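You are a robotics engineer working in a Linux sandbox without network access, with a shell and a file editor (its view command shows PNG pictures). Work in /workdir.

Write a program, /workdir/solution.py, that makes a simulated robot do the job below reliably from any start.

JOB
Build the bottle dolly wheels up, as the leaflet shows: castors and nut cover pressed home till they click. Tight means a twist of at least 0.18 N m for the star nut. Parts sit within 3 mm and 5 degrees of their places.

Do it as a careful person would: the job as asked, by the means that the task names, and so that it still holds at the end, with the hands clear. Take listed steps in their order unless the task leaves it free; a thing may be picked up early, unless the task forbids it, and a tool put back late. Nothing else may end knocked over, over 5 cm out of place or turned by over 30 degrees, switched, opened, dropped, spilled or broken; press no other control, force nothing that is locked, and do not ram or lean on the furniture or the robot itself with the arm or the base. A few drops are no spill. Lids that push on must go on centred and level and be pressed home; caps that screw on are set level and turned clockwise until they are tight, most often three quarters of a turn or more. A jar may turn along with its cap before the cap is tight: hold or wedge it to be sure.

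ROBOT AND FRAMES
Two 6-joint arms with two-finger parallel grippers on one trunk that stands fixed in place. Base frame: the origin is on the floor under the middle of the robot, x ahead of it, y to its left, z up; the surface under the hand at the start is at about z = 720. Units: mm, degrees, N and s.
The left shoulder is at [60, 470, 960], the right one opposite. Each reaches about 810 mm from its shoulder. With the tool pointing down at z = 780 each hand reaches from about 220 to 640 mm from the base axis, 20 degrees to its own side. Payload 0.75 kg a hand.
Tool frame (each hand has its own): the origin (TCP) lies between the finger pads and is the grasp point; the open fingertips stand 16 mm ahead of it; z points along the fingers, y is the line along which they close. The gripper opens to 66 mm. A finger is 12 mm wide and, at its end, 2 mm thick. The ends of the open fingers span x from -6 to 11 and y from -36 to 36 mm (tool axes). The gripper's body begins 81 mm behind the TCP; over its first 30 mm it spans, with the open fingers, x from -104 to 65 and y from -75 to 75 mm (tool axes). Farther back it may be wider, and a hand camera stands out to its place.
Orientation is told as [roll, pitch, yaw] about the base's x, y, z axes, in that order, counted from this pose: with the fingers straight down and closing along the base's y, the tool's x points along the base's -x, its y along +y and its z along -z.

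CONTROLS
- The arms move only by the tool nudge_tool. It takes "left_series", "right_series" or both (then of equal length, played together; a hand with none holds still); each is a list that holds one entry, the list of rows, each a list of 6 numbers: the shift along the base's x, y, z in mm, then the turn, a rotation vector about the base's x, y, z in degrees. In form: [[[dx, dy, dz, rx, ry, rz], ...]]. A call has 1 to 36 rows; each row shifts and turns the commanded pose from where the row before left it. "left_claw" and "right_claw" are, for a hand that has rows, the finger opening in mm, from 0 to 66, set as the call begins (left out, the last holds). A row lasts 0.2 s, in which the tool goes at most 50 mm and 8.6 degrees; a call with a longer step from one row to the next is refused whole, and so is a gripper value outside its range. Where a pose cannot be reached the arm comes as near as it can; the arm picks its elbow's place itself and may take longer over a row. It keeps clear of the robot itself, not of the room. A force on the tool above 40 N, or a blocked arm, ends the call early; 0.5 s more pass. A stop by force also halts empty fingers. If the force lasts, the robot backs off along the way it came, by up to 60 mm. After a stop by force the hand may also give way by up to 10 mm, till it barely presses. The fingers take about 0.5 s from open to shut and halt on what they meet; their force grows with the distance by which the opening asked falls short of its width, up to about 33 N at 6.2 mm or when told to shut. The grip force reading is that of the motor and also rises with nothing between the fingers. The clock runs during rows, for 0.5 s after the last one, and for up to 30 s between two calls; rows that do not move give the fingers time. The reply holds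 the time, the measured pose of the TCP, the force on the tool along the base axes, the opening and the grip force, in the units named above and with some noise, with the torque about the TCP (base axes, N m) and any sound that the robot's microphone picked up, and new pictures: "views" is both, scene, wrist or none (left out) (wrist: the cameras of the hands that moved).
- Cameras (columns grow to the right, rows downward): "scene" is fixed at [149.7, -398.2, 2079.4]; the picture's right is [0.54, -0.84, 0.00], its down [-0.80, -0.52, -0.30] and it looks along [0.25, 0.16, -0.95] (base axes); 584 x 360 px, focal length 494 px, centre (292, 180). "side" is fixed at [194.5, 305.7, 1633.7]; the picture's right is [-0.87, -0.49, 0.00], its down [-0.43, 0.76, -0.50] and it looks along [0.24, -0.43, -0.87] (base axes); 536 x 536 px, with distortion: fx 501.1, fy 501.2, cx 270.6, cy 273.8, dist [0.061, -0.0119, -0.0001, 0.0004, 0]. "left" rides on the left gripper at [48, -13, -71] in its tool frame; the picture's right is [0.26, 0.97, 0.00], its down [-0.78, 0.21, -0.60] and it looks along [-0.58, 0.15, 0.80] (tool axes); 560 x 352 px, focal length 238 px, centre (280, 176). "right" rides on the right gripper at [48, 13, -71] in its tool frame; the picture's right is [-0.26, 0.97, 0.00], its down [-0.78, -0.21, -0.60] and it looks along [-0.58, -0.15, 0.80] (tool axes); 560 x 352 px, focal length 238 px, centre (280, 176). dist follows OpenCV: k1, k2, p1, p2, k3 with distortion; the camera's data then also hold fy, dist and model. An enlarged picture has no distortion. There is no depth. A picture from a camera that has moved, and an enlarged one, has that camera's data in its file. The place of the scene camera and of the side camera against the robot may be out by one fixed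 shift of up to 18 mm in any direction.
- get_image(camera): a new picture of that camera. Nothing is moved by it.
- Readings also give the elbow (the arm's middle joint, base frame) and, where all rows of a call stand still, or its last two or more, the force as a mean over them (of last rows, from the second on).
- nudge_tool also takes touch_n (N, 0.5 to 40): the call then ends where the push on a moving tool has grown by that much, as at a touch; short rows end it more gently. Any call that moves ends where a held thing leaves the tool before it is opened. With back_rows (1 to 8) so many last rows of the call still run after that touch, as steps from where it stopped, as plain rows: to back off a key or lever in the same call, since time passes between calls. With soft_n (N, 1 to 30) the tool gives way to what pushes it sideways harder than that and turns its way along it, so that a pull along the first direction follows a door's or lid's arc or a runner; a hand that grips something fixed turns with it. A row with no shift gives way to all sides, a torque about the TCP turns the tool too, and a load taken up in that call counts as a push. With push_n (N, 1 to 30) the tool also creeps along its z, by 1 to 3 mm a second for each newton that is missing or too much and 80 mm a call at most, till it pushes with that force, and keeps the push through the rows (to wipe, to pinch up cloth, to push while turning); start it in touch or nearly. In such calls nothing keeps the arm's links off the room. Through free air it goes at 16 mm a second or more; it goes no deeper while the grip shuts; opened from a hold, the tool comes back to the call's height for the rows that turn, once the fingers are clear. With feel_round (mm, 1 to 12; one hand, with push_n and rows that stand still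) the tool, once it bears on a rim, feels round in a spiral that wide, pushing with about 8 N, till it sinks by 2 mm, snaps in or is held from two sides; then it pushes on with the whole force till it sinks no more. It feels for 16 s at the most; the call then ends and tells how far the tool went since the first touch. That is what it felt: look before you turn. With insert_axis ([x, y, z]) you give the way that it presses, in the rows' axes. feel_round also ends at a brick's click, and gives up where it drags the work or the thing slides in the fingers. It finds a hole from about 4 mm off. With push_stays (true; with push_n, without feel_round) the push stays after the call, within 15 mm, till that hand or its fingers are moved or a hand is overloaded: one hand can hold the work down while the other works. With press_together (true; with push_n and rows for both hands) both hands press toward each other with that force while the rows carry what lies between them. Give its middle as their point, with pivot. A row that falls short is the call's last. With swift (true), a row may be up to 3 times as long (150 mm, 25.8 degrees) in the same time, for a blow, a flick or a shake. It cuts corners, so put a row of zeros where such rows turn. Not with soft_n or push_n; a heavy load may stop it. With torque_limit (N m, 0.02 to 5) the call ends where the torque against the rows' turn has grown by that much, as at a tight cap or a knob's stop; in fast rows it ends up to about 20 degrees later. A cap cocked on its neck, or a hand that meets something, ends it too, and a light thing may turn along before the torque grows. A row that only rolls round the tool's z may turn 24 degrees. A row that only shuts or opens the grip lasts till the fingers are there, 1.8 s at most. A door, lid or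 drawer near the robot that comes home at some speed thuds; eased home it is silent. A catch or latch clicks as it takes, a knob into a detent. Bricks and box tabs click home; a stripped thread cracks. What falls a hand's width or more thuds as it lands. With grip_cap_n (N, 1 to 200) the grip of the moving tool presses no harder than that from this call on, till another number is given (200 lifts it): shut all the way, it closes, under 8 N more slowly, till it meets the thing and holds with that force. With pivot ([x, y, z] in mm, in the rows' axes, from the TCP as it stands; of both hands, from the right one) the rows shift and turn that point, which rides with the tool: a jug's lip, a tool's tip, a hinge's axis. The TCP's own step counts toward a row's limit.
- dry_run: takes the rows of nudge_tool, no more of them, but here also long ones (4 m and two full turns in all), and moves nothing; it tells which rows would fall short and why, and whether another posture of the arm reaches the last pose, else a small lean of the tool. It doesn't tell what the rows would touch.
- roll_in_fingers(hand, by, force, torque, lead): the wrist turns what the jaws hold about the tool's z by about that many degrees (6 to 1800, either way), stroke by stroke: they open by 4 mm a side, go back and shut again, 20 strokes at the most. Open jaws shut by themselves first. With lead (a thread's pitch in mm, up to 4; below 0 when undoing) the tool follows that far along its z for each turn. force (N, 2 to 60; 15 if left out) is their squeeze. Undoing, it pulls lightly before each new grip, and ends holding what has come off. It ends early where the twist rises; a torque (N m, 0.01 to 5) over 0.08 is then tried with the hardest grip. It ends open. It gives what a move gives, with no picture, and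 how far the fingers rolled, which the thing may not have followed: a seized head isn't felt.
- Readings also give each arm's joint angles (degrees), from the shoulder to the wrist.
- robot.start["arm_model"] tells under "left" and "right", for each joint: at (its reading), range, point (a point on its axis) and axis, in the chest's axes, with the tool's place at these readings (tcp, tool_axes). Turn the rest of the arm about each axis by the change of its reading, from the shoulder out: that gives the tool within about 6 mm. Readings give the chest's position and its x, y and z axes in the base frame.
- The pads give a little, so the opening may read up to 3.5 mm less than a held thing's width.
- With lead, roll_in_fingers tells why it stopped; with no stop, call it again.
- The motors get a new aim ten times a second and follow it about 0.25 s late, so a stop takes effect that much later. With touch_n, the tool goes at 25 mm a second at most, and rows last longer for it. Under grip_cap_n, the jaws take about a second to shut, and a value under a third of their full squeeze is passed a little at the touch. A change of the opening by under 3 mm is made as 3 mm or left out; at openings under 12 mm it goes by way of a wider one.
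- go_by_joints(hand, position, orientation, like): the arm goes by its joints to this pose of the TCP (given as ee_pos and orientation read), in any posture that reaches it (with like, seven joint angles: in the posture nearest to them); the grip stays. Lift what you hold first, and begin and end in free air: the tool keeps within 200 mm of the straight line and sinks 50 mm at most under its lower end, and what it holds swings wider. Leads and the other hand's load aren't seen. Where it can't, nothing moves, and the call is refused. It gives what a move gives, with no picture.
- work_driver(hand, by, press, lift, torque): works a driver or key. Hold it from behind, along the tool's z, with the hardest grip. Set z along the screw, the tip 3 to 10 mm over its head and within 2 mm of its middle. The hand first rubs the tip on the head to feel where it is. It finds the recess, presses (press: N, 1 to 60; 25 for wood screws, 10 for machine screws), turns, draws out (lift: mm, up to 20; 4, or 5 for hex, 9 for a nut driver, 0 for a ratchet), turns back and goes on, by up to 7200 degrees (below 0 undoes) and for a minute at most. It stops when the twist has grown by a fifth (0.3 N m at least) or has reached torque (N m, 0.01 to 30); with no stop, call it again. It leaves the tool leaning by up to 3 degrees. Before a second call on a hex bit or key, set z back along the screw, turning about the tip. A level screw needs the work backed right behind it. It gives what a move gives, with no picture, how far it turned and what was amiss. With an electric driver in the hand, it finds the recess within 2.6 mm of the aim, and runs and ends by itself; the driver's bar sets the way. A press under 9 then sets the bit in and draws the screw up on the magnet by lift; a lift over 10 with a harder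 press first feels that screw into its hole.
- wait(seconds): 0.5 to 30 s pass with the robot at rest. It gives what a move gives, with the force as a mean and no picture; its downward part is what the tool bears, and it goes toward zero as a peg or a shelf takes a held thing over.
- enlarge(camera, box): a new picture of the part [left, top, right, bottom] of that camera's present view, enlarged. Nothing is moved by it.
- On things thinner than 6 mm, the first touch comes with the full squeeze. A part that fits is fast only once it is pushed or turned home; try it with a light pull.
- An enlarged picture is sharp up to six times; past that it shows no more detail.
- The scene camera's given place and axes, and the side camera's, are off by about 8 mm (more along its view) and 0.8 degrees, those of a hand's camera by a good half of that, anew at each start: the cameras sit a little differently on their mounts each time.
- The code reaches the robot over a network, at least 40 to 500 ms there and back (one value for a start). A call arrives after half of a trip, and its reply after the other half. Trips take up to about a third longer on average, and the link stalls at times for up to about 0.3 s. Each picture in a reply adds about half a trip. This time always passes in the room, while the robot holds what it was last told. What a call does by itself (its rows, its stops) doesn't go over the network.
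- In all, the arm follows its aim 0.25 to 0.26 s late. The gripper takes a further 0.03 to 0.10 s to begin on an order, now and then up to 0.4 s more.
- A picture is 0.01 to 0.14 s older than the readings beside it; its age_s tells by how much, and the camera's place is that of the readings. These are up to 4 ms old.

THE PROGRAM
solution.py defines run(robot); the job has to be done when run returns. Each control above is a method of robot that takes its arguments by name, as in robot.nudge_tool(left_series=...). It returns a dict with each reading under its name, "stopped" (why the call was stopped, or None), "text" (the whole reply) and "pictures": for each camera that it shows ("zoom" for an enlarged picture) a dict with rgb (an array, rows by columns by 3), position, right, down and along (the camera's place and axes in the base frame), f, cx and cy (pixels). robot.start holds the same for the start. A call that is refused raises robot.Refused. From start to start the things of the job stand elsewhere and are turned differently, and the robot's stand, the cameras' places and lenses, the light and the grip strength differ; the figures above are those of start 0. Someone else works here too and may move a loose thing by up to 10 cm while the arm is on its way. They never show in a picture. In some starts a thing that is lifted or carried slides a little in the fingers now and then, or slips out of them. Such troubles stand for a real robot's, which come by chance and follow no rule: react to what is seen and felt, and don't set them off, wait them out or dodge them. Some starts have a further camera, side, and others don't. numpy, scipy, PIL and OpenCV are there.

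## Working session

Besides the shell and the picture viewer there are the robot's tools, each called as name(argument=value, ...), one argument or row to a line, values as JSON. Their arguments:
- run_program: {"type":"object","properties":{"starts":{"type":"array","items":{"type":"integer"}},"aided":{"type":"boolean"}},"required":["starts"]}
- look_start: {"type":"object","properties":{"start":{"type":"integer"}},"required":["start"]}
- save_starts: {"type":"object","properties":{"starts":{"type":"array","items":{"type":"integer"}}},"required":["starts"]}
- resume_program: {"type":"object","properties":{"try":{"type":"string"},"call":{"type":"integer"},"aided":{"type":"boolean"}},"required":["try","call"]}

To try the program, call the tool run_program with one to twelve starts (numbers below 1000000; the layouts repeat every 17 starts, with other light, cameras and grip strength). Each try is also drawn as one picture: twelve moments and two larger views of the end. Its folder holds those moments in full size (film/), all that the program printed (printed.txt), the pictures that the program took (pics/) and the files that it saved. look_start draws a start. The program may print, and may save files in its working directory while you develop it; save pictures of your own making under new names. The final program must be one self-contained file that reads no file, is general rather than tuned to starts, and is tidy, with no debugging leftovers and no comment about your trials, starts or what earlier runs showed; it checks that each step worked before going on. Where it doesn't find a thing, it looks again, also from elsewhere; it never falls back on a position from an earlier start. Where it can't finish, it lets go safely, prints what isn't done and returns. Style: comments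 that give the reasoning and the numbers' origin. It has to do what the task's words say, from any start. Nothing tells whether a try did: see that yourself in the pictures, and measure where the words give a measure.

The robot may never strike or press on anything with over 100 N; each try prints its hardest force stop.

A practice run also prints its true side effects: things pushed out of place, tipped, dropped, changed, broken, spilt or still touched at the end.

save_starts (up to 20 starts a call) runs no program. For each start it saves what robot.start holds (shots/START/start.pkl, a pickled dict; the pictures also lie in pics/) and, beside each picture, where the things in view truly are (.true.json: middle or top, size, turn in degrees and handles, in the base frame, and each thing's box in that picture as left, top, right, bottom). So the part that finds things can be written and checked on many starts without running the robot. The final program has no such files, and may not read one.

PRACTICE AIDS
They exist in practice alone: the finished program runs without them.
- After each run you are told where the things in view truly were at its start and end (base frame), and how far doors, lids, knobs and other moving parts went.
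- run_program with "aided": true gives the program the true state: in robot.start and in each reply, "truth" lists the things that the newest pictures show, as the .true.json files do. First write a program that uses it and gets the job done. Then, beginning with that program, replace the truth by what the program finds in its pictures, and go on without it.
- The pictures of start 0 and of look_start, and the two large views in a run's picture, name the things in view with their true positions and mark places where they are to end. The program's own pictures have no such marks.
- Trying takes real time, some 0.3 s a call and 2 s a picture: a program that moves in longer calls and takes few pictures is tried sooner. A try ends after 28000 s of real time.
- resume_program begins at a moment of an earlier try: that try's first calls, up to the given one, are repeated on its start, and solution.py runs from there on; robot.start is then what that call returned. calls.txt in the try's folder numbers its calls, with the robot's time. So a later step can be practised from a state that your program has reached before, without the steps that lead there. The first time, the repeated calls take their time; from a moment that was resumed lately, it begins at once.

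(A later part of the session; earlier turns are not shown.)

```bash
cd /workdir; cat src/f_bench.py src/g_look.py src/h_calibrate.py
```

```text
# ---------------------------------------------------------------------------------------------
# The bench: what is known to be where, and moving the hands among it.
# ---------------------------------------------------------------------------------------------

PARKED = {'left': np.array([40.0, -25, 115, 0, 80, 0]), 'right': np.array([-40.0, -25, 115, 0, 80, 0])}
ROOM = 20.0  # kept free in travel, where the hand lags and cuts corners


class Thing:
    def __init__(self, kind, where):
        self.kind, self.shape, self.pose = kind, kind.shape, where
        self.source = where  # from where it was last picked up

    @property
    def centre(self):
        return place(self.pose, self.shape.centre)

    @property
    def tilt(self):
        return angle_between(self.pose[:3, 2], UP)

    def surround(self, reach):
        """Points that span the thing and this much round it."""
        corners = box((-reach, reach), (-reach, reach), (0,))
        return (place(self.pose, self.shape.hull)[:, None] + corners).reshape(-1, 3)


def cheapest(costs, count):
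    """The indices of the lowest costs, without infinite ones."""
    return np.argsort(costs, None)[:min(count, np.isfinite(costs).sum())]


def travel_time(a, b):
    """Roughly, in seconds: the wrist turns by 42 degrees a second, the big joints by 25."""
    return np.max(np.abs(a - b) / [25, 25, 30, 42, 42, 42], -1)


class Bench:
    def __init__(self, robot):
        self.robot = robot
        self.left, self.right = Hand(robot, 'left'), Hand(robot, 'right')
        self.things = []
        self.wall, self.first_x = None, None  # the leaflet's pose, and how far off the hub was found
        # Until the parts are known, the hands keep above the tallest: a castor in its block.
        self.floor = TABLE + 78

    def other(self, hand):
        return self.left if hand is self.right else self.right

    def all(self, kind):
        return [thing for thing in self.things if thing.kind is kind]

    def obstacles(self, hand, ignore=()):
        other = self.other(hand)
        fixed = [(ROBOT_DECK, pose())] + ([] if self.wall is None else [(WALL, self.wall)])
        return ([(t.shape, t.pose) for t in self.things if t is not hand.load and t not in ignore]
                + fixed + other.fingers() + other.body(other.q))

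    def gap(self, parts, obstacles, limit=ROOM):
        """The least distance of these (shape, pose) pairs from the table and the obstacles."""
        points = np.vstack([place(where, shape.skin) for shape, where in parts])
        limit = min(limit, points[:, 2].min() - self.floor)
        for shape, where in obstacles:
            if any(np.linalg.norm(place(at, part.centre) - place(where, shape.centre))
                   < part.radius + shape.radius + limit for part, at in parts):
                limit = shape.distance(place(inv(where), points), limit)
        return limit

    def room(self, hand, q, opening=None, ignore=(), loaded=True):
        tool = hand.tool_at(q)
        parts = hand.fingers(tool, opening) + hand.body(q)
        if loaded and hand.load:
            parts.append((hand.load.shape, tool @ hand.hold))
        return self.gap(parts, self.obstacles(hand, ignore))

    def passes(self, hand, stops, opening, room):
        """Whether the way through these postures has so much room, except near its tight ends."""
        path = np.vstack([np.linspace(a, b, int(travel_time(a, b) * 10) + 2)[1:] for a, b in zip(stops, stops[1:])])
        tips = hand.tool_at(path)[:, :3, 3]
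        needed = np.full(len(path), room - 0.1)
        for end in (stops[0], stops[-1]):
            away = np.linalg.norm(tips - hand.tool_at(end)[:3, 3], axis=1)
            needed = np.minimum(needed, self.room(hand, end, opening) - 2 + away * room / 100)
        return all(self.room(hand, q, opening) >= least for q, least in zip(path, needed))

    def detours(self, hand, goal):
        def raised(q, height, ahead=0):
            tool = hand.tool_at(q)
            inward = unit((SHOULDERS[hand.side] - tool[:3, 3]) * [1, 1, 0])
            ways = [shifted(tool, height * (UP + share * inward) + [ahead, 0, 0]) for share in (0, 0.3, 0.7)]
            return [hand.joints(way) for way in ways if np.isfinite(hand.strain(way))][:1]

        yield []
        for height, ahead in ((30, 0), (70, 0), (30, 40), (130, 0), (90, 70), (200, 0)):
            up, down = raised(hand.q, height, ahead), raised(goal, height, ahead)
            yield from (up, down, up + down)
        yield raised(hand.q, 100) + [PARKED[hand.side]] + raised(goal, 100)

    def go(self, hand, goal, rest=0, opening=None):
        """Takes a hand to a posture by the shortest way that is free; slowly, if it is tight."""
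        widest = max(hand.width, opening or 0)
        for room, pace in ((ROOM, 45), (ROOM / 3, 15)):
            for stops in self.detours(hand, goal):
                if self.passes(hand, [hand.q, *stops, goal], widest, room):
                    return hand.follow([*stops, goal], pace, rest, opening)
        raise Setback(f'the {hand.side} hand has no free way')

    def park(self, *hands):
        for hand in hands:
            if travel_time(hand.q, PARKED[hand.side]) > 0.2:
                self.go(hand, PARKED[hand.side])


# ---------------------------------------------------------------------------------------------
# Looking for things: first with the scene camera, then closely with a hand's.
# ---------------------------------------------------------------------------------------------

# The tool's turns that are tried for a look. What lies ahead on the tool's axis shows between the
# fingertips.
VIEW_AXES = np.array([rz(yaw) @ ry(lean) @ rx(roll) @ DOWN_AXES for yaw in range(-180, 180, 15)
                      for lean in range(-48, 37, 12) for roll in range(-30, 31, 15)])
# Doubts about a pose, along and about the base's axes: of a thing that may lie anyhow, and of one
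# that stands flat.
LOOSE, STANDING = np.array([10, 10, 6, 10, 10, 15.0]), np.array([10, 10, 3, 1, 1, 15.0])
# Squares (x, y, reach) that cover the table as far as the hands can get.
FIELD = [(x, y, 135) for y in (-530, -260, 10, 280) for x in (340, 610)]
# The share of a thing's edges that must be in view to find it, and to follow it from a known pose.
LEAST_SEEN, GLIMPSE = 0.25, 0.02


def convincing(sighting, least_seen=LEAST_SEEN, bar=0.78):
    """Right fits bear out some 75 % of the edges, wrong ones 55 % at the most."""
    return sighting.edges + sighting.colour / 4 > bar and sighting.colour > 0.3 and sighting.seen > least_seen


class Lookout(Bench):
    def __init__(self, robot):
        super().__init__(robot)
        self.lens = dict(robot.start['pictures']['scene'])
        self.scene = camera_pose(self.lens)

    def overhead(self, points):
        """A picture from the scene camera, enlarged about these points."""
        data = enlarged(self.robot, 'scene', self.lens, self.scene, points)
        hands = [part for hand in (self.left, self.right) for part in hand.body(hand.q) + hand.fingers()]
        return Picture(data, self.scene, hands + [(ROBOT_DECK, pose())])

    def in_the_way(self, picture, centre, radius, subject=None):
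        """The known things that may hide some of a ball from the camera, and the other hand."""
        eye = picture.pose[:3, 3]
        farther = max(self.left, self.right, key=lambda hand: np.linalg.norm((hand.tool @ hand.mount)[:3, 3] - eye))
        return [(shape, where) for shape, where in [(t.shape, t.pose) for t in self.things if t is not subject]
                + farther.fingers() + farther.body(farther.q)
                if np.linalg.norm(np.cross(place(where, shape.centre) - centre, unit(eye - centre))) < shape.radius + radius]

    def vacant(self, shape, where, subject=None):
        """Whether a shape could be there, without being in the table or in a known thing."""
        core = place(where, thinned(shape.skin, 200))
        near = [t for t in self.things if t is not subject and t.kind not in (TRAY, RACK)
                and np.linalg.norm(t.centre - place(where, shape.centre)) < t.shape.radius + shape.radius]
        return (core[:, 2].min() > TABLE - 8
                and all(np.mean(t.shape.depth(place(inv(t.pose), core)) > -2) < 0.15 for t in near))

    def explained(self, picture, point):
        """Whether what the picture shows at a point is a known part, before or behind it."""
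        eye = picture.pose[:3, 3]
        beyond = point + 60 * unit(point - eye)
        return any(t.shape.hides(place(inv(t.pose), eye), place(inv(t.pose), [beyond]))[0]
                   for t in self.things if t.kind not in (TRAY, RACK))

    def examine(self, picture, shape, guesses, spread, subject=None, capture=4.0, free=False):
        """The best fit from some guessed poses; with free, of those clear of all other things."""
        def best_of(starts, capture, best):
            for where in starts:
                view = picture.behind(self.in_the_way(picture, place(where, shape.centre), shape.radius, subject))
                sighting = fit(view, shape, where, spread, capture=capture)
                if (sighting.score > best.score and sighting.seen > LEAST_SEEN
                        and (not free or self.vacant(shape, sighting.pose, subject))):
                    best = sighting
            return best

        found = best_of(guesses, capture, Sighting(pose()))
        if shape is CASTOR.shape and found.edges > 0.5:
            # Seen from behind, only a few close and parallel edges tell a castor's turn about its
            # axle. The fit may have caught the wrong ones, which puts it off by steps of 3 degrees.
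            turns = [found.pose @ turned(pose(), (0, turn, 0), AXLE) for turn in (-7, -3.5, 3.5, 7)]
            found = best_of(turns, 0, found)
        return found

    def doubt(self, picture, kind, stances):
        """The scene camera is too far off to tell a thing's height, or a slight tilt."""
        loose = kind is CASTOR or any(s[2, 2] < 0.99 for s in stances)
        distant = [1, 1, 0.1, 1, 1, 1] if loose else [1, 1, 0.1, 0.05, 0.05, 1]
        return (LOOSE if loose else STANDING) * (distant if picture.pose is self.scene else 1)

    def identify(self, picture, thing, reach, stances):
        """Searches round a thing's place for it, in all these stances."""
        shape, spread, guesses = thing.shape, self.doubt(picture, thing.kind, stances), []
        capture = [6, 6, 6, 20, 20, 20 if shape.radius < 50 else 5]  # from how far off a fit gets there
        for _, where in sweep(picture, shape, stances, thing.centre, reach, 3)[:200]:
            apart = (offset(where, guess, shape.centre) for guess in guesses)
            if (len(guesses) < 8 and all(np.linalg.norm(a / capture) > 1 for a in apart)
                    and self.vacant(shape, where, thing)):
                guesses.append(where)
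        best = self.examine(picture, shape, guesses, spread, thing, free=True)
        for _ in range(3 * (spread[3] > 1)):  # a fair fit may lie beside a good one
            if 0.42 < best.edges < 0.68:
                guesses = [moved(best.pose, np.r_[0, 0, 0, turn], shape.centre)
                           for turn in np.vstack([np.eye(3), -np.eye(3)]) * 14]
                best = max(best, self.examine(picture, shape, guesses, spread, thing, free=True),
                           key=lambda s: s.score)
        return best

    def recognise(self, picture, thing, reach, rare):
        """Rare stances come last, as some have so few edges that they fit too easily."""
        best = self.identify(picture, thing, reach, thing.kind.usual)
        if rare and thing.kind.rare and not convincing(best):
            best = max(best, self.identify(picture, thing, reach, thing.kind.rare), key=lambda s: s.score)
        return best

    def spot(self, eye, kind, square, wanted, rare=False):
        """Up to so many new things of a kind in a square (x, y, reach), in pictures from an eye.
        A wide picture only proposes places; a close picture of each decides."""
        centre, reach = np.array([*square[:2], TABLE + 20]), square[2]
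        around = reach + kind.shape.radius
        picture = eye(centre + box((-around, around), (-around, around), (0,)))
        found, tried, stances = [], [], kind.usual + kind.rare * rare
        few = stances if len(stances) < 200 else stances[:24] + stances[24::5]
        for score, where in sweep(picture, kind.shape, few, centre, reach, wanted + 3):
            thing = Thing(kind, where)
            if score < 0.4 or len(found) == wanted or len(tried) == wanted + 4:
                break
            if (thing.centre[0] > 180 and all(np.linalg.norm(thing.centre - t) > 25 for t in tried)
                    and self.vacant(kind.shape, where) and not self.explained(picture, thing.centre)):
                tried.append(thing.centre)
                sighting = self.recognise(eye(thing.surround(30)), thing, 25, rare)
                if convincing(sighting, 0.45):
                    thing.pose = sighting.pose
                    found.append(thing)
                    self.things.append(thing)
        return found

    def locate(self, hand, thing, thorough=False):
        """Corrects a thing's pose from where the hand is, and returns whether it was found. It
        is expected at its last place, but someone may have moved it by up to 10 cm."""
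        kind, picture = thing.kind, hand.picture(thing.surround(15))
        spread = LOOSE if thing.tilt > 5 or kind is CASTOR else STANDING
        best = self.examine(picture, thing.shape, [thing.pose], spread, thing)
        for reach in (20, 110):
            if convincing(best) and not (thorough and reach == 20):
                break
            picture = picture if reach == 20 else hand.picture(thing.surround(reach))
            found = (self.identify(picture, thing, reach, [thing.pose]) if thing is self.other(hand).load
                     else self.recognise(picture, thing, reach, thorough and reach == 20))
            best = max(best, found, key=lambda s: s.score)
        if convincing(best):
            thing.pose = kind.nearest_twin(best.pose, thing.pose)
        return convincing(best)

    def locate_neighbours(self, hand, thing):
        """Corrects the poses of what the fingers have to miss when they go for a thing."""
        picture = hand.picture(thing.surround(70))
        for other in self.things:
            if other is not thing and other.shape.distance(place(inv(other.pose), [thing.centre]), 70) < 70:
                tray = other.kind in (TRAY, RACK)
                view = picture.behind(self.in_the_way(picture, other.centre, other.shape.radius, other))
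                sighting = fit(view, other.shape, other.pose, (3, 3, 1, 0.2, 0.2, 1) if tray else (3,) * 6)
                if convincing(sighting) or tray and sighting.edges > 0.5 and sighting.seen > 0.15:
                    other.pose = sighting.pose

    def inspect(self, hand, thing, thorough=False):
        """Goes to look at a thing, if need be from two sides, and returns whether it was found."""
        first = None
        for _ in range(2):
            self.view(hand, thing.centre, 60 + 0.7 * thing.shape.radius, first)
            if self.locate(hand, thing, thorough):
                self.locate_neighbours(hand, thing)
                return True
            first = hand.q
        return False

    def nearer_hand(self, point):
        return self.left if point[1] > 0 and self.left.calibrated else self.right

    def search(self, kind, wanted, likely):
        """Looks for things of a kind till so many are known: in the likely squares and then all
        over the table, with the scene camera and then with the hands' cameras."""
        everywhere = sorted(FIELD, key=lambda square: np.hypot(*np.subtract(square[:2], likely[0][:2])))
        for squares, by_hand in itertools.product((likely, everywhere), (False, True)):
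            for square in squares:
                missing = wanted - len(self.all(kind))
                if missing <= 0:
                    return
                hand = self.nearer_hand(square)
                if by_hand:
                    self.park(self.other(hand))
                    try:
                        self.view(hand, np.array([*square[:2], TABLE]), 300)
                    except Setback:
                        continue
                else:
                    self.park(self.left, self.right)
                self.spot(hand.picture if by_hand else self.overhead, kind, square, missing, by_hand or squares is everywhere)
        if len(self.all(kind)) < wanted:
            raise Setback(f'a {kind.name} is nowhere in sight')

    def viewpoints(self, hand, point, back):
        """Postures for a look at a point from about back mm ahead of the fingers, the best first:
        steep, unstrained, near at hand, and with nothing in the line of sight."""
        backs = np.repeat([back, 1.5 * back, 2.2 * back], len(VIEW_AXES))
        axes = np.tile(VIEW_AXES, (3, 1, 1))
        # The free view spans 30 degrees, from along the tool's axis to the fingertips.
        aside = LENSES[hand.side][0] - np.tan(np.radians(15)) * (backs - LENSES[hand.side][2])
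        tools = pose(point - backs[:, None] * axes[:, :, 2] - aside[:, None] * axes[:, :, 0], axes)
        postures, eyes = hand.joints(tools), (tools @ hand.mount)[:, :3, 3]
        costs = (hand.strain(tools) + (angle_between(eyes - point, UP) / 25) ** 2
                 + 0.4 * travel_time(postures, hand.q) + 3 * (backs / back - 1))
        for k in cheapest(costs, 300):
            if self.room(hand, postures[k], 66) >= ROOM:
                yield postures[k]

    def view(self, hand, point, back, unlike=None):
        """Takes a hand where it sees a point, from another side than from the posture unlike."""
        for q in self.viewpoints(hand, point, back):
            if unlike is None or angle_between(*((hand.tool_at(p) @ hand.mount)[:3, 3] - point for p in (q, unlike))) > 20:
                return self.go(hand, q, 2, None if hand.load else 66)
        raise Setback(f'the {hand.side} hand cannot get a view')


# ---------------------------------------------------------------------------------------------
# Calibration. The joints read up to 4 degrees wrong, each by a constant amount, and the cameras
# sit a few mm off. Both follow from looking at the hub from several postures.
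# ---------------------------------------------------------------------------------------------

class Calibration:
    """Unknown are six joint offsets, the camera's shift and turn on its mount, and the hub's
    x, y, z and yaw."""

    DOUBT = np.array([2.5] * 6 + [5] * 3 + [0.5] * 3 + [200, 200, 2.5, 60])
    NOISE = np.repeat([0.3, 0.1], 3)  # what this model leaves unexplained in a sighting

    def __init__(self, hand, hub):
        self.hand = hand
        self.prior = np.r_[np.zeros(12), hub[:2, 3], TABLE, heading(hub[:3, 0])]
        self.guess, self.covariance = self.prior, np.diag(self.DOUBT ** 2)
        self.reads, self.seen, self.weights, self.tints, self.misfit = [], [], [], [], 0.0

    @property
    def hub(self):
        return pose(self.guess[12:15], rz(self.guess[15]))

    def mount(self, guess):
        return self.hand.given_mount @ pose(guess[6:9], rot(guess[9:12]))

    def misses(self, guess, reads, seen):
        hubs = forward(self.hand.side, reads + guess[:6]) @ self.mount(guess) @ seen
        return np.c_[(hubs[:, :3, :3] - np.eye(3)) @ HUB.shape.centre + hubs[:, :3, 3] - guess[12:15],
                     rotvec(hubs[:, :3, :3] @ rz(-guess[15]))]

    def add(self, picture, sighting):
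        self.reads.append(self.hand.q)
        self.tints.append(picture.tint(HUB.shape, sighting.pose))
        self.seen.append(inv(picture.pose) @ HUB.nearest_twin(sighting.pose, self.hub))
        covariance = np.linalg.inv(sighting.information) + np.diag(self.NOISE ** 2)
        self.weights.append(np.linalg.cholesky(np.linalg.inv(covariance)).T)
        reads, seen, weights = np.array(self.reads), np.array(self.seen), np.array(self.weights)
        result = least_squares(lambda guess: np.r_[(weights @ self.misses(guess, reads, seen)[..., None]).ravel(),
                                                   (guess - self.prior) / self.DOUBT], self.guess)
        self.guess, self.covariance = result.x, np.linalg.inv(result.jac.T @ result.jac)
        self.misfit = np.sqrt(np.mean(result.fun ** 2))
        self.hand.offsets, self.hand.mount = self.guess[:6].copy(), self.mount(self.guess)

    def telling_postures(self):
        """Postures that look at the hub, in the order of how much they would tell for their time."""
        axes = np.tile(VIEW_AXES, (3, 1, 1))
        backs = np.repeat([105, 150, 210], len(VIEW_AXES))
        tools = pose(place(self.hub, HUB.shape.centre) - backs[:, None] * axes[:, :, 2], axes)
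        # The first looks keep higher, as the hand may yet be 40 mm lower than it reads.
        lowest = TABLE + (150 if len(self.reads) < 3 else 118)
        tools = tools[(self.hand.strain(tools) < 0.5) & (tools[:, 2, 3] > lowest)]
        reads, seen = self.hand.joints(tools), inv(tools @ self.hand.mount) @ self.hub
        slopes = np.stack([self.misses(self.guess + 0.01 * step, reads, seen) for step in np.eye(16)], -1)
        slopes = (slopes - self.misses(self.guess, reads, seen)[..., None]) / 0.01 / (2 * self.NOISE[:, None])
        gain = np.linalg.slogdet(np.eye(6) + slopes @ self.covariance @ np.swapaxes(slopes, 1, 2))[1]
        slant = angle_between((tools @ self.hand.mount)[:, :3, 3] - self.hub[:3, 3], UP)
        cost = 0.25 * travel_time(reads, self.hand.q) + (np.maximum(slant - 25, 0) / 15) ** 2 + 2 * strain(reads)
        return reads[np.argsort(cost - gain)]


class Surveyor(Lookout):
    def spot_hub(self):
        """The hub's pose as the scene camera sees it, with the hands out of its way."""
        self.park(self.left, self.right)
        squares = [(*hub.centre[:2], 20) for hub in self.all(HUB)] + [(430, -40, 240), (430, -40, 400)]
        self.things = [thing for thing in self.things if thing.kind is not HUB]
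        for square in squares:
            for hub in self.spot(self.overhead, HUB, square, 1):
                self.lens['white'] = self.overhead(hub.surround(5)).tint(HUB.shape, hub.pose)
                return hub.pose
        raise Setback('the hub is not in sight')

    def sight_hub(self, hand, calibration):
        hub, = self.all(HUB)
        hub.pose = calibration.hub
        for reach, slack in ((20, 0), (45, 28), (150, 42))[len(calibration.reads) < 3:]:
            picture = hand.picture(hub.surround(reach))
            guesses = [found for height in range(-slack, slack + 1, 14) for found in sweep(
                picture, HUB.shape, [shifted(s, height * UP) for s in HUB.usual], hub.centre, reach, 1)[:2]]
            guesses = [where for _, where in sorted(guesses, key=lambda found: -found[0])[:3]]
            sighting = self.examine(picture, HUB.shape, guesses, (30, 30, 30, 8, 8, 8), hub, 6)
            if convincing(sighting):
                return calibration.add(picture, sighting)

    def calibrate(self, hand):
        """Calibrates a hand, and makes it agree with the scene camera about the hub. The first
        hand then sets the scene camera's place, and the scene camera that of the second."""
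        before = self.spot_hub()
        if self.wall is None:
            self.first_x, self.wall = before[0, 3], pose([before[0, 3] + 150, -250, TABLE])
        hand.offsets, hand.base, hand.mount = np.zeros(6), np.zeros(3), hand.given_mount
        calibration, visited = Calibration(hand, before), []
        while len(calibration.reads) < 9 and len(visited) < 14 and calibration.misfit < 4:
            fresh = (q for q in calibration.telling_postures()[:400] if all(travel_time(q, v) > 0.3 for v in visited))
            goal = next((q for q in fresh if self.room(hand, q, 66) >= ROOM), None)
            if goal is None:
                break
            visited.append(goal)
            self.go(hand, goal, 3, 66)
            self.sight_hub(hand, calibration)
        after = HUB.nearest_twin(self.spot_hub(), calibration.hub)
        if np.linalg.norm(after[:2, 3] - before[:2, 3]) > 3:
            raise Setback('the hub was moved while the hand looked at it')
        if len(calibration.reads) < 6 or calibration.misfit > 2.5:
            raise Setback(f'the looks of the {hand.side} hand at the hub do not agree')
        hand.lens['white'], hand.calibrated = np.median(calibration.tints, 0), True
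        twist = wrap(heading(after[:3, 0]) - heading(calibration.hub[:3, 0]))
        hand.offsets[0] += twist
        hand.base = UP * (TABLE - calibration.hub[2, 3])
        seen = shifted(turned(calibration.hub, twist * UP, SHOULDERS[hand.side]), hand.base)
        if hand is self.right:
            self.scene = shifted(self.scene, seen[:3, 3] - after[:3, 3])
            self.all(HUB)[0].pose = seen
        else:
            hand.base += (after[:3, 3] - seen[:3, 3]) * [1, 1, 0]
```

```bash
cd /workdir; cat src/i_handle.py src/j_dolly.py
```

```text
# ---------------------------------------------------------------------------------------------
# Picking up and putting down.
# ---------------------------------------------------------------------------------------------

class Grips:
    """Ways to hold a part: the tool's poses in the part's frame and what each costs, with the
    part's width between the fingers and their opening on the way there."""

    def __init__(self, girth, opening, choices):
        self.girth, self.opening = girth, opening
        self.tools, self.costs = (np.array(column) for column in zip(*choices))

    def only(self, choices):
        return Grips(self.girth, self.opening, choices)


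def backed(tool, distance):
    return tool @ pose([0, 0, -distance])


def from_above(point, turn, lean=0, roll=0):
    """With lean below 0 the fingers point away from the camera's side."""
    return pose(point, rz(turn) @ ry(lean) @ rx(roll) @ DOWN_AXES)


def by_the_middle(heights, turns, leans, rolls=(0,)):
    """Grips with the fingertips, which stand 16 mm ahead of the tool's point, at the first of these
    heights or, for want of room, at a later one."""
    return [(backed(from_above((0, 0, height + 5 + abs(lean) / 14), turn, lean, roll), 11),
             (lean / 15) ** 2 + (roll / 6) ** 2 + 1.5 * k)
            for k, height in enumerate(heights) for turn in turns for lean in leans for roll in rolls]


BY_STUD = Grips(13, 40, by_the_middle((30,), range(0, 360, 15), range(-40, 41, 8)))
BY_BOSS = Grips(37.4, 56, by_the_middle((6,), range(0, 360, 15), range(-30, 31, 6)))
BY_FLANGE = Grips(45, 60, by_the_middle((2, 5, 7.5), range(0, 360, 12), range(-48, 49, 6), (0, -8, 8)))
UPRIGHT = Grips(45, 62, by_the_middle((1,), range(0, 360, 5), (0,)))
BY_RIM = Grips(28, 48, by_the_middle((2, 4.5), range(0, 360, 15), range(-36, 37, 6)))
BY_SIDES = Grips(30, 44, [(from_above((x, 0, 23), 180, lean), (lean / 20) ** 2 + (x + 5) / 30)
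                          for x in (-5, 7, 20) for lean in range(-30, 11, 5)])
BY_WAIST = Grips(30, 44, [(from_above((0, 0, 23), turn, lean), (lean / 20) ** 2)
                          for turn in (0, 180) for lean in range(-30, 31, 10)])
# Leaning across an arm holds it by its edges, which will do for carrying it.
ANYHOW = Grips(30, 48, [(from_above((x, 0, 23 + 0.3 * abs(roll)), turn, lean, roll),
                         (lean / 25) ** 2 + (roll / 10) ** 2 + abs(x) / 25)
                        for x in (-25, 0, 25) for turn in (0, 180) for lean in range(-40, 41, 10)
                        for roll in range(-36, 37, 6)])
# The wheel is on the far side from the camera, which would else see nothing of the fork.
BY_EARS = Grips(27.8, 48, [(from_above((4, 0, 43), 0, lean), (lean / 15) ** 2) for lean in range(-25, 26, 5)])
# The gripper leans away from the wheel, if at all, to leave room there for the other hand.
BY_STEM = Grips(11, 28, [(pose((0, 0, 5), rz(around) @ ry(90)) @ backed(from_above((0, 0, 0), turn, side * lean), short),
                          (lean / 20) ** 2 + (short - 5) / 5)
                         for around in range(0, 360, 10) for turn, side in ((0, 1), (180, -1))
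                         for lean in (0, 15, 30) for short in (5, 9, 12)])
# These only do for carrying a fallen castor: on the ears, on the fork's edges and across the wheel.
ROUGH = [Grips(27.8, 40, [(pose(point, ry(around)) @ backed(from_above((0, 0, 0), turn), short), (short - 5) / 6)
                          for point in ((3, 0, 36), AXLE) for around in range(-135, 136, 15)
                          for turn in (0, 180) for short in (5, 11)]),
         Grips(25.8, 38, [(pose((0.8, 0, 25), rx(side * 90) @ ry(around)) @ backed(from_above((0, 0, 0), turn, lean), short),
                           (short - 10) / 5 + (around / 20) ** 2)
                          for side in (1, -1) for around in (-20, 0, 20) for turn in (90, 270)
                          for lean in range(-45, 46, 15) for short in (10, 16, 22)]),
         Grips(40, 51, [(pose(AXLE, rx(side * 90)) @ backed(from_above((0, 0, 0), turn + aside, lean, roll), short),
                         1 + (short - 10) / 4 + (roll / 15) ** 2 + (aside / 60) ** 2)
                        for side in (1, -1) for turn in (90, 270) for aside in range(-60, 61, 15)
                        for lean in range(-45, 46, 15) for roll in (-12, 0, 12) for short in (10, 14)])]
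# For pressing with the fingertips, which stand TIP_GAP over the part: on the cover's top, and astride
# the wheel so that it cannot roll away.
TIP_GAP = 5.0
ON_TOP = {COVER: Grips(14, 14, [(from_above((0, 0, 26 + TIP_GAP), turn), 0) for turn in range(0, 360, 15)]),
          CASTOR: Grips(18, 18, [(from_above((AXLE[0], 0, 86 + TIP_GAP), turn), 0) for turn in (90, 270)])}


class Handler(Surveyor):
    def clear_at(self, hand, tool, openings, ignore=(), extra=()):
        """The room for the gripper at a pose and on its way in."""
        obstacles = self.obstacles(hand, ignore) + list(extra)
        return min(self.gap(hand.fingers(backed(tool, back), opening) + hand.body(hand.joints(backed(tool, back))),
                            obstacles, 6) for back, opening in itertools.product((0, 15, 35), openings))

    def choose(self, hand, thing, grips, targets=None):
        """The best of these grips on a thing with which it can be taken to one of the targets
        (poses for the thing), as (cost, tool in the thing's frame); None if there is none."""
        tools = thing.pose @ grips.tools
        costs = (grips.costs + hand.strain(tools) + hand.strain(backed(tools, 55))
                 + 0.1 * travel_time(hand.joints(tools), hand.q) + (angle_between(tools[:, :3, 2], -UP) / 45) ** 4)
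        # A quick test against the table and the robot's deck spares most of the full ones.
        body = np.vstack([place(at, thinned(shape.skin, 150)) for shape, at in hand.fingers(pose(), grips.opening) + [(PALM, pose())]])
        points = body @ np.swapaxes(tools[:, :3, :3], 1, 2) + tools[:, None, :3, 3]
        inside = (points > ROBOT_DECK.hull.min(0)) & (points < ROBOT_DECK.hull.max(0))
        costs[(inside.all(2) | (points[..., 2] < TABLE)).any(1)] = np.inf
        if targets is not None:
            ends = np.array(targets)[None] @ grips.tools[:, None]
            later = (hand.strain(ends) + hand.strain(shifted(ends, 50 * UP))
                     + 0.1 * travel_time(hand.joints(ends), hand.joints(tools)[:, None]))
            costs = costs + later.min(1)
        obstacles, best = self.obstacles(hand), None
        for k in cheapest(costs, 400):
            if best and costs[k] > best[0]:
                break
            if self.gap(hand.fingers(tools[k], grips.opening) + [(PALM, tools[k])], obstacles, 2) <= 1:
                continue
            room = min(self.clear_at(hand, tools[k], [grips.opening]),
                       self.clear_at(hand, tools[k], [grips.girth], [thing]))
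            cost = costs[k] + (4 - min(room, 4)) ** 2 / 3
            if room > 1 and (best is None or cost < best[0]) and (targets is None or any(
                    self.clear_at(hand, ends[k, j], [grips.girth + 12], [thing]) > 1 for j in cheapest(later[k], 6))):
                best = cost, grips.tools[k]
        return best

    def usable(self, hand, thing, grips):
        """Those of the grips that a hand can take on a thing as it lies, if any, with their costs there."""
        choices = [self.choose(hand, thing, grips.only([one])) for one in zip(grips.tools, grips.costs)]
        choices = [choice for choice in choices if choice]
        return grips.only([(tool, cost - min(c for c, _ in choices)) for cost, tool in choices]) if choices else grips

    def reach_for(self, hand, thing, grips, grip):
        """Brings the open fingers round a thing, after a last look at it from just before."""
        skin = place(inv(grip), thing.shape.skin)
        mouth = max(20 - skin[(np.abs(skin[:, :2]) < [14, 40]).all(1), 2].min(), 3)
        self.go(hand, hand.joints(backed(thing.pose @ grip, max(55, mouth + 10))), 2, grips.opening)
        before = thing.pose
        if not self.locate(hand, thing):
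            raise Lost(thing)
        if np.linalg.norm(offset(thing.pose, before, grip[:3, 3]) / [8, 8, 8, 8, 8, 8]) > 1:
            raise Setback(f'the {thing.kind.name} was not where it had been')
        tool, hand.clicked = thing.pose @ grip, False
        hand.check(hand.shift(hand.line_up(tool, tool[:3, 2], mouth, within=1.0)))
        miss = tool[:3, 3] - hand.tool[:3, 3]
        if np.linalg.norm(miss) > 6:
            hand.shift(-tool[:3, 2] * mouth)
            raise Setback(f'the fingers did not get round the {thing.kind.name}')
        if miss @ tool[:3, 2] > 1:
            hand.check(hand.shift(tool[:3, 2] * (miss @ tool[:3, 2])))

    def close_on(self, hand, thing, grips, grip):
        """The pads draw the part into their middle and square it to them."""
        hold = inv(hand.tool) @ thing.pose
        hand.grip(0)
        if not -5 < hand.width - grips.girth < 6:
            hand.grip(grips.opening)
            hand.shift(-hand.tool[:3, 2] * 40)
            raise Setback(f'the fingers did not get hold of the {thing.kind.name}')
        hold = moved(hold, offset(inv(grip), hold, grip[:3, 3]) * [0, 1, 0, 1, 0, 1], grip[:3, 3])
        hand.load, hand.hold, hand.girth, hand.grips = thing, hold, hand.width, grips

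    def measure_hold(self, hand):
        """Finds how the load sits in the fingers, which shift it as they close and may let it slide.
        As it must be there, a lower bar will do: the dark parts show few edges from so near."""
        thing, picture = hand.load, hand.picture(hand.load.surround(6))
        slips = np.vstack([np.eye(6), -np.eye(6)])[::2] * [7, 7, 7, 12, 12, 12]
        best = Sighting(thing.pose)
        for steps in ([np.zeros(6)], slips):
            guesses = [hand.tool @ moved(hand.hold, step, place(inv(hand.hold), (0, 0, 0))) for step in steps]
            best = max(best, self.examine(picture, thing.shape, guesses, (3, 3, 3, 4, 4, 4), thing, 4),
                       key=lambda sighting: sighting.score - 0.02 * (sighting is not best))
            if convincing(best):
                break
        if convincing(best, bar=0.68):
            thing.pose, hand.hold = best.pose, inv(hand.tool) @ best.pose
        return convincing(best, bar=0.68)

    def grasp(self, hand, things, grips, targets=None):
        """Looks at whichever of the things is the easiest to take to one of the targets, and shuts
        the fingers on it."""
        for thing in things[:1] if len(things) == 1 else self.by_ease(hand, things, grips, targets):
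            if not self.inspect(hand, thing):
                raise Lost(thing)
            choice = self.choose(hand, thing, grips, targets)
            if choice:
                thing.source = thing.pose
                self.reach_for(hand, thing, grips, choice[1])
                return self.close_on(hand, thing, grips, choice[1])
        raise NoGrip(f'the {hand.side} hand finds no grip on the {things[0].kind.name}')

    def by_ease(self, hand, things, grips, targets):
        choices = [(self.choose(hand, thing, grips, targets), thing) for thing in things]
        return [thing for _, thing in sorted((c for c in choices if c[0]), key=lambda c: c[0][0])]

    def lift(self, hand, height=40):
        """Lifts the load straight up, and then if need be out from under the robot's deck."""
        start = hand.tool
        ends = [hand.joints(shifted(start, (ahead, 0, height))) for ahead in (0, 20, 40)]
        deck = [self.gap([(hand.load.shape, hand.tool_at(q) @ hand.hold)], [(ROBOT_DECK, pose())], 12) for q in ends]
        hand.follow(hand.straight(shifted(start, min(height, 24) * UP), 8) + [ends[np.argmax(deck)]], pace=10, rest=1)
        self.measure_hold(hand)

    def let_go(self, hand, back=45):
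        hand.relax()
        opening, hand.load = hand.girth + 16, None
        hand.grip(opening)
        hand.follow(hand.straight(backed(hand.tool, back), 10), pace=15, rest=1)

    def meeting(self, giver, taker, grips):
        """Where the giver should hold its load, and by which of the grips the taker should get it
        there. Both hands point down as far as they can, and keep low in case it falls."""
        turns = Rotation.random(4000, random_state=0).as_matrix()
        easy = np.argsort(grips.costs)[:3]
        pointing = np.array([inv(giver.hold)[:3, 2], grips.tools[easy[0], :3, 2]])
        turns = turns[((turns @ pointing.T)[:, 2] < -0.35).all(1)]
        places = box(range(270, 480, 50), range(-160, 161, 40), range(810, 980, 40))
        poses = pose(places[:, None], turns).reshape(-1, 4, 4)
        tools = poses @ inv(giver.hold)
        costs = giver.strain(tools) + giver.strain(backed(tools, 45)) + (poses[:, 2, 3] - TABLE) / 120
        poses, tools, costs = (column[np.isfinite(costs)] for column in (poses, tools, costs))
        takes = poses[:, None] @ grips.tools[easy]
        costs = costs[:, None] + grips.costs[easy] + taker.strain(takes) + taker.strain(backed(takes, 70))
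        for k, j in zip(*np.unravel_index(cheapest(costs, 200), costs.shape)):
            q, after = giver.joints(tools[k]), giver.body(giver.joints(tools[k])) + giver.fingers(tools[k])
            if (self.room(giver, q) >= ROOM and self.room(taker, taker.joints(takes[k, j]), grips.opening) >= ROOM
                    and self.clear_at(taker, takes[k, j], [grips.opening, grips.girth], [giver.load], after) > 2):
                return q, grips.tools[easy[j]]
        raise Setback('the hands cannot meet')

    def hand_over(self, giver, grips, target):
        """Passes the load to the other hand, by one of the grips with which that gets to the target."""
        taker, thing, ends = self.other(giver), giver.load, target @ grips.tools
        later = 2 * (taker.strain(ends) + taker.strain(shifted(ends, 50 * UP)))
        self.park(taker)
        posture, grip = self.meeting(giver, taker, grips.only(zip(grips.tools, grips.costs + later)))
        self.go(giver, posture, 2)
        # The arms may disagree by some mm up here, so the taker goes by its own looks.
        self.go(taker, taker.joints(backed(thing.pose @ grip, 75)), 2, grips.opening)
        if not self.locate(taker, thing):
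            giver.grip(0)
            giver.check(True)
            raise Setback(f'the {thing.kind.name} is not to be seen in the {giver.side} hand')
        self.reach_for(taker, thing, grips, grip)
        self.close_on(taker, thing, grips, grip)
        giver.load = None
        self.let_go(giver)
        self.park(giver)

    def put_down(self, hand, targets):
        """Sets the load on the table or a tray, at the handiest of the targets."""
        thing, tools = hand.load, np.array(targets) @ inv(hand.hold)
        costs = hand.strain(tools) + hand.strain(shifted(tools, 40 * UP)) + 0.1 * travel_time(hand.joints(tools), hand.q)
        best = next((k for k in cheapest(costs, 40) if self.clear_at(hand, tools[k], [hand.girth + 12]) > -2), None)
        if best is None:
            raise Setback(f'there is no room to put down the {thing.kind.name}')
        self.go(hand, hand.joints(shifted(tools[best], 30 * UP)))
        hand.check(hand.shift(hand.line_up(shifted(tools[best], -3 * UP), -UP, 9, within=2.0), pace=3))
        self.let_go(hand)
        thing.pose = pose([*thing.pose[:2, 3], targets[best][2, 3]], targets[best][:3, :3])

    def move(self, hand, things, grips, targets):
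        """Takes one of the things, or the one already held, to one of the targets."""
        if not hand.load:
            self.park(self.other(hand))
            self.grasp(hand, things, grips, targets)
            self.lift(hand)
        self.put_down(hand, targets)


# ---------------------------------------------------------------------------------------------
# The dolly as far as it is built: where it stands, and bringing parts to their seats on it.
# ---------------------------------------------------------------------------------------------

class Seat:
    """A place for a part: its pose on the member that bears it, and the point of the part that has
    to find the way in. That point first touches at the height mouth above its place; it is known
    to be in when it is lower than entered and less than slack aside."""

    def __init__(self, kind, bearer, at, mouth, entered, slack=4.0, point=(0, 0, 0)):
        self.kind, self.bearer, self.at, self.point = kind, bearer, at, np.array(point)
        self.mouth, self.entered, self.slack = mouth, entered, slack
        self.part = None


class Builder(Handler):
    def __init__(self, robot):
        super().__init__(robot)
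        self.hub = Thing(HUB, pose())
        self.members = [self.hub]  # with poses in the dolly's frame

    @property
    def dolly(self):
        return next(thing for thing in self.things if thing.kind.name in ('hub', 'dolly'))

    def mounted(self, kind):
        return [member for member in self.members if member.kind is kind]

    def target(self, seat, like=None):
        """A seat's pose; for a part that may be turned anyhow, with the turn of like."""
        where = self.dolly.pose @ seat.bearer.pose @ seat.at
        return where if like is None or seat.kind.repeats == 1 else nearest_turn(where, like, 0)

    def rebuild(self):
        dolly = self.dolly
        dolly.kind = assembly([(member.kind, member.pose) for member in self.members])
        dolly.shape = dolly.kind.shape

    def misfit(self, thing, seat):
        """The shift and turn by which a part is off a seat."""
        return offset(thing.pose, self.target(seat, thing.pose), seat.point)

    def engaged(self, thing, seat):
        off = self.misfit(thing, seat)
        return np.linalg.norm(off[:2]) < seat.slack and -4 < off[2] < seat.entered and np.linalg.norm(off[3:5]) < 15

    def seated(self, thing, seat):
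        """The task allows 3 mm and 5 degrees."""
        off = offset(thing.pose, self.target(seat, thing.pose), thing.shape.centre)
        return np.linalg.norm(off[:2]) < 3 and abs(off[2]) < 3 and np.linalg.norm(off[3:]) < 4.5

    def track(self, hand, seat):
        """Refits the dolly in a picture of a seat's surroundings, and then by itself the member
        that bears the seat, as each has some play. Returns the dolly's sighting. The end of one
        arm is enough to follow a dolly that has stayed put, but not one that has turned."""
        dolly, reach = self.dolly, 50 + seat.kind.shape.radius
        picture = hand.picture(place(self.target(seat), seat.point) + box((-reach, reach), (-reach, reach), (0,)))
        picture = picture.behind(self.in_the_way(picture, dolly.centre, dolly.shape.radius, dolly))
        level = pose([*dolly.pose[:2, 3], TABLE], rz(heading(dolly.pose[:3, 0])))
        whole = fit(picture, dolly.shape, dolly.pose, (3, 3, 1, 0.1, 0.1, 0.4), level, 2.5)
        # Pressing may have shifted it by some mm, and screwing turned it.
        steps = [(*shift, 0, 0, 0, 0) for radius in (4, 9) for shift in circle(radius, step=180 / radius + 15)[1:]]
        steps += [(0, 0, 0, 0, 0, turn) for turn in (-4, 4, -9, 9, -15, 15)]
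        for step in steps:
            if whole.weakest > 0.6 or whole.seen < GLIMPSE / 2:
                break
            spread = (6, 6, 1, 0.1, 0.1, 1.5 + abs(step[5]))
            sighting = fit(picture, dolly.shape, moved(dolly.pose, np.array(step), np.zeros(3)), spread, level, 3.5)
            whole = max(whole, sighting, key=lambda s: s.score * (s.seen > whole.seen / 2))
        if convincing(whole, GLIMPSE):
            dolly.pose = whole.pose
            self.refit(picture, seat.bearer)
        return whole

    def sight(self, hand, seat):
        """Brings the dolly's pose up to date, however far it has moved within the picture."""
        return (convincing(self.track(hand, seat), GLIMPSE)
                or self.locate(hand, self.dolly) and convincing(self.track(hand, seat), GLIMPSE))

    def refit(self, picture, member):
        frame = self.dolly.pose
        view = picture.behind([(m.shape, frame @ m.pose) for m in self.members if m is not member])
        sighting = fit(view, member.shape, frame @ member.pose, (1.5, 1.5, 0.02, 0.02, 0.02, 1), capture=2.5)
        if convincing(sighting):
            member.pose = inv(frame) @ sighting.pose

    def best_spot(self):
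        """Where to build: the right hand must reach the middle upright, to press and turn there;
        the dolly must be free to turn; and the nearer to the left hand the better. Other people's
        things may lie beyond the place where the hub was found."""
        spots = box(np.arange(250, 620, 5), np.arange(-220, 150, 5), (TABLE,))
        # The table's edge is not seen, but it is no farther off than the trays' near corners.
        edge = min(place(t.pose, t.shape.hull)[:, 0].min() for t in self.all(TRAY) + self.all(RACK))
        room = np.min([cKDTree(place(t.pose, t.shape.skin)[:, :2]).query(spots[:, :2])[0]
                       for t in self.things if t not in (self.dolly, self.left.load, self.right.load)], 0) - DOLLY_RADIUS
        right, left = (np.linalg.norm((spots - SHOULDERS[side])[:, :2], axis=1) for side in ('right', 'left'))
        front = max(edge - 10, 235) + ARM_RADIUS + SOCKET_X
        shortfalls = [22 - room, right - 555, front - spots[:, 0], spots[:, 0] - max(self.first_x, front) - 15]
        return spots[np.argmin(left + sum(np.maximum(s, 0) ** 2 for s in shortfalls) / 4)]

    def slide(self, hand, goal):
        """With the fingers on the dolly, slides and turns it on the table. They bear down a little,
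        so as not to lift an arm off its peg."""
        dolly = self.dolly
        start, grip = dolly.pose, inv(dolly.pose) @ hand.tool
        change = offset(goal, start, np.zeros(3)) * [1, 1, 0, 0, 0, 1]
        count = int(max(np.linalg.norm(change[:3]) / 10, abs(change[5]) / 5)) + 1
        hand.follow([hand.joints(shifted(moved(start, change * k / count, np.zeros(3)), -2 * UP) @ grip)
                     for k in range(1, count + 1)], pace=12, rest=1)
        dolly.pose = moved(start, offset(hand.tool @ inv(grip), start, np.zeros(3)) * [1, 1, 0, 0, 0, 1], np.zeros(3))

    def vantages(self, hand, seat, tool):
        """Postures near a tool pose from which the camera sees a seat past the load."""
        bearer = self.dolly.pose @ seat.bearer.pose
        marks = place(bearer, thinned(seat.bearer.shape.points, 150))
        weights = 1 / (30 + np.linalg.norm(marks - place(self.target(seat), seat.point), axis=1))
        options = []
        for radius, angle, height in itertools.product((35, 60, 85, 115), range(0, 360, 30), (0, 30, 60)):
            there = shifted(tool, rz(angle) @ [radius, 0, height])
            if np.isfinite(hand.strain(there)):
                view = View(hand.lens, there @ hand.mount, hand.fingers(there) + [(hand.load.shape, there @ hand.hold)])
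                seen = np.average(view.shows(marks), weights=weights)
                options.append(((radius + height) / 600 - seen + 0.2 * hand.strain(there), hand.joints(there)))
        return (q for _, q in sorted(options, key=lambda option: option[0]) if self.room(hand, q) > 8)

    def take_aim(self, hand, seat, target):
        """Looks at the seat from beside it, and at the load."""
        over = shifted(target, (seat.mouth + 30) * UP) @ inv(hand.hold)
        for q in itertools.islice(self.vantages(hand, seat, over), 0, 9, 4):
            self.go(hand, q, 2)
            held = self.measure_hold(hand)
            if self.sight(hand, seat) and held:
                return
        raise Lost(self.dolly) if held else Setback(f'the {seat.kind.name} is not to be seen in the fingers')

    def hover(self, hand, seat, target, aside):
        """Brings the load 3 mm over its seat's mouth, and aside of it by so much outward from the
        shoulder and to the left. Looks from there correct the aim. Returns the step down to the mouth."""
        outward = unit((target[:3, 3] - SHOULDERS[hand.side]) * [1, 1, 0])
        bias = aside[0] * outward + aside[1] * np.cross(UP, outward)
        for _ in range(3):
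            mouth = shifted(self.target(seat, target), seat.mouth * UP + bias) @ inv(hand.hold)
            if np.linalg.norm(mouth[:3, 3] - hand.tool[:3, 3]) > 30:
                self.go(hand, hand.joints(shifted(mouth, 25 * UP)))
            step = hand.line_up(mouth, -UP, 3, place(hand.hold, seat.point))
            self.measure_hold(hand)
            sighting = self.track(hand, seat)
            if sighting.seen > 0.14 and not convincing(sighting, GLIMPSE):
                self.lift(hand, 25)
                raise Lost(self.dolly)
            off = self.misfit(hand.load, seat)[:3] - bias
            if np.linalg.norm(off[:2] - outward[:2] * (off @ outward) / 2) < 0.8:
                break
        return unit(step) * max(off[2] - seat.mouth, 0)

    def enter(self, hand, seat, target, aside):
        """Lowers the load a little way into its seat, and returns whether it went in. The load may
        tip in the fingers instead, so a look has to tell how far it has got."""
        for step in (self.hover(hand, seat, target, aside) - (seat.mouth - seat.entered + 3.5) * UP, -3 * UP):
            hand.check(hand.shift(step, pace=2.5))
            if hand.clicked:
                return True
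            if self.misfit(hand.load, seat)[2] > seat.entered + 1.8:
                break
            self.measure_hold(hand)
            self.track(hand, seat)
            if self.engaged(hand.load, seat):
                return True
        self.lift(hand, 12)
        return False

    def insert(self, hand, seat, target, short=0.5):
        """Gets the load into the mouth of its seat. A hand that is held up slides away from its
        shoulder as its aim sinks on; so it starts a little short."""
        if self.engaged(hand.load, seat):
            return
        for attempt, aside in enumerate(((0, 0), (0, 0), (-0.5, 1), (-0.5, -1), (1.5, 0), (-1.5, 0), (0, 2), (0, -2))):
            if attempt % 4 == 0:
                self.take_aim(hand, seat, target)
            if self.enter(hand, seat, target, np.subtract(aside, (short, 0))):
                return
        raise Setback(f'the {seat.kind.name} would not go onto its seat')

    def lower(self, hand, seat):
        hand.check(hand.shift(-UP * (self.misfit(hand.load, seat)[2] + 2), pace=4))

    def bear_on(self, hand, seat, grip):
        """With the tool at this pose in its frame, presses a part down ever harder till it clicks,
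        or till the fingers have slid past it. About three quarters of the push arrive."""
        start = hand.tool @ inv(grip)
        for push in range(16, 53, 6):
            part = hand.tool @ inv(grip)
            target = self.target(seat, part)
            height = offset(part, target, seat.point)[2]
            if hand.clicked or height < -3 or not hand.press([shifted(target, height * UP) @ grip], push):
                break
        # A push is never quite upright, and the dolly slides along with it.
        self.dolly.pose = shifted(self.dolly.pose, (hand.tool @ inv(grip) - start)[:3, 3] * [1, 1, 0])

    def count_in(self, thing, seat, where):
        seat.part = Thing(thing.kind, inv(self.dolly.pose) @ where)
        self.things.remove(thing)
        self.members.append(seat.part)
        self.rebuild()

    def confirm(self, hand, thing, seat):
        """Checks by a look that a part that was let go sits on its seat, and counts it in."""
        thing.pose = self.target(seat, thing.pose)
        for fresh_view in (False, True):
            if fresh_view:
                self.view(hand, thing.centre, 110, hand.q)
            if self.locate(hand, thing) and self.sight(hand, seat) and self.seated(thing, seat):
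                where = self.target(seat, thing.pose)
                play = offset(thing.pose, where, seat.point) * [0.5, 0.5, 0, 0, 0, 1]
                return self.count_in(thing, seat, moved(where, play, seat.point))
        raise Lost(thing)
```

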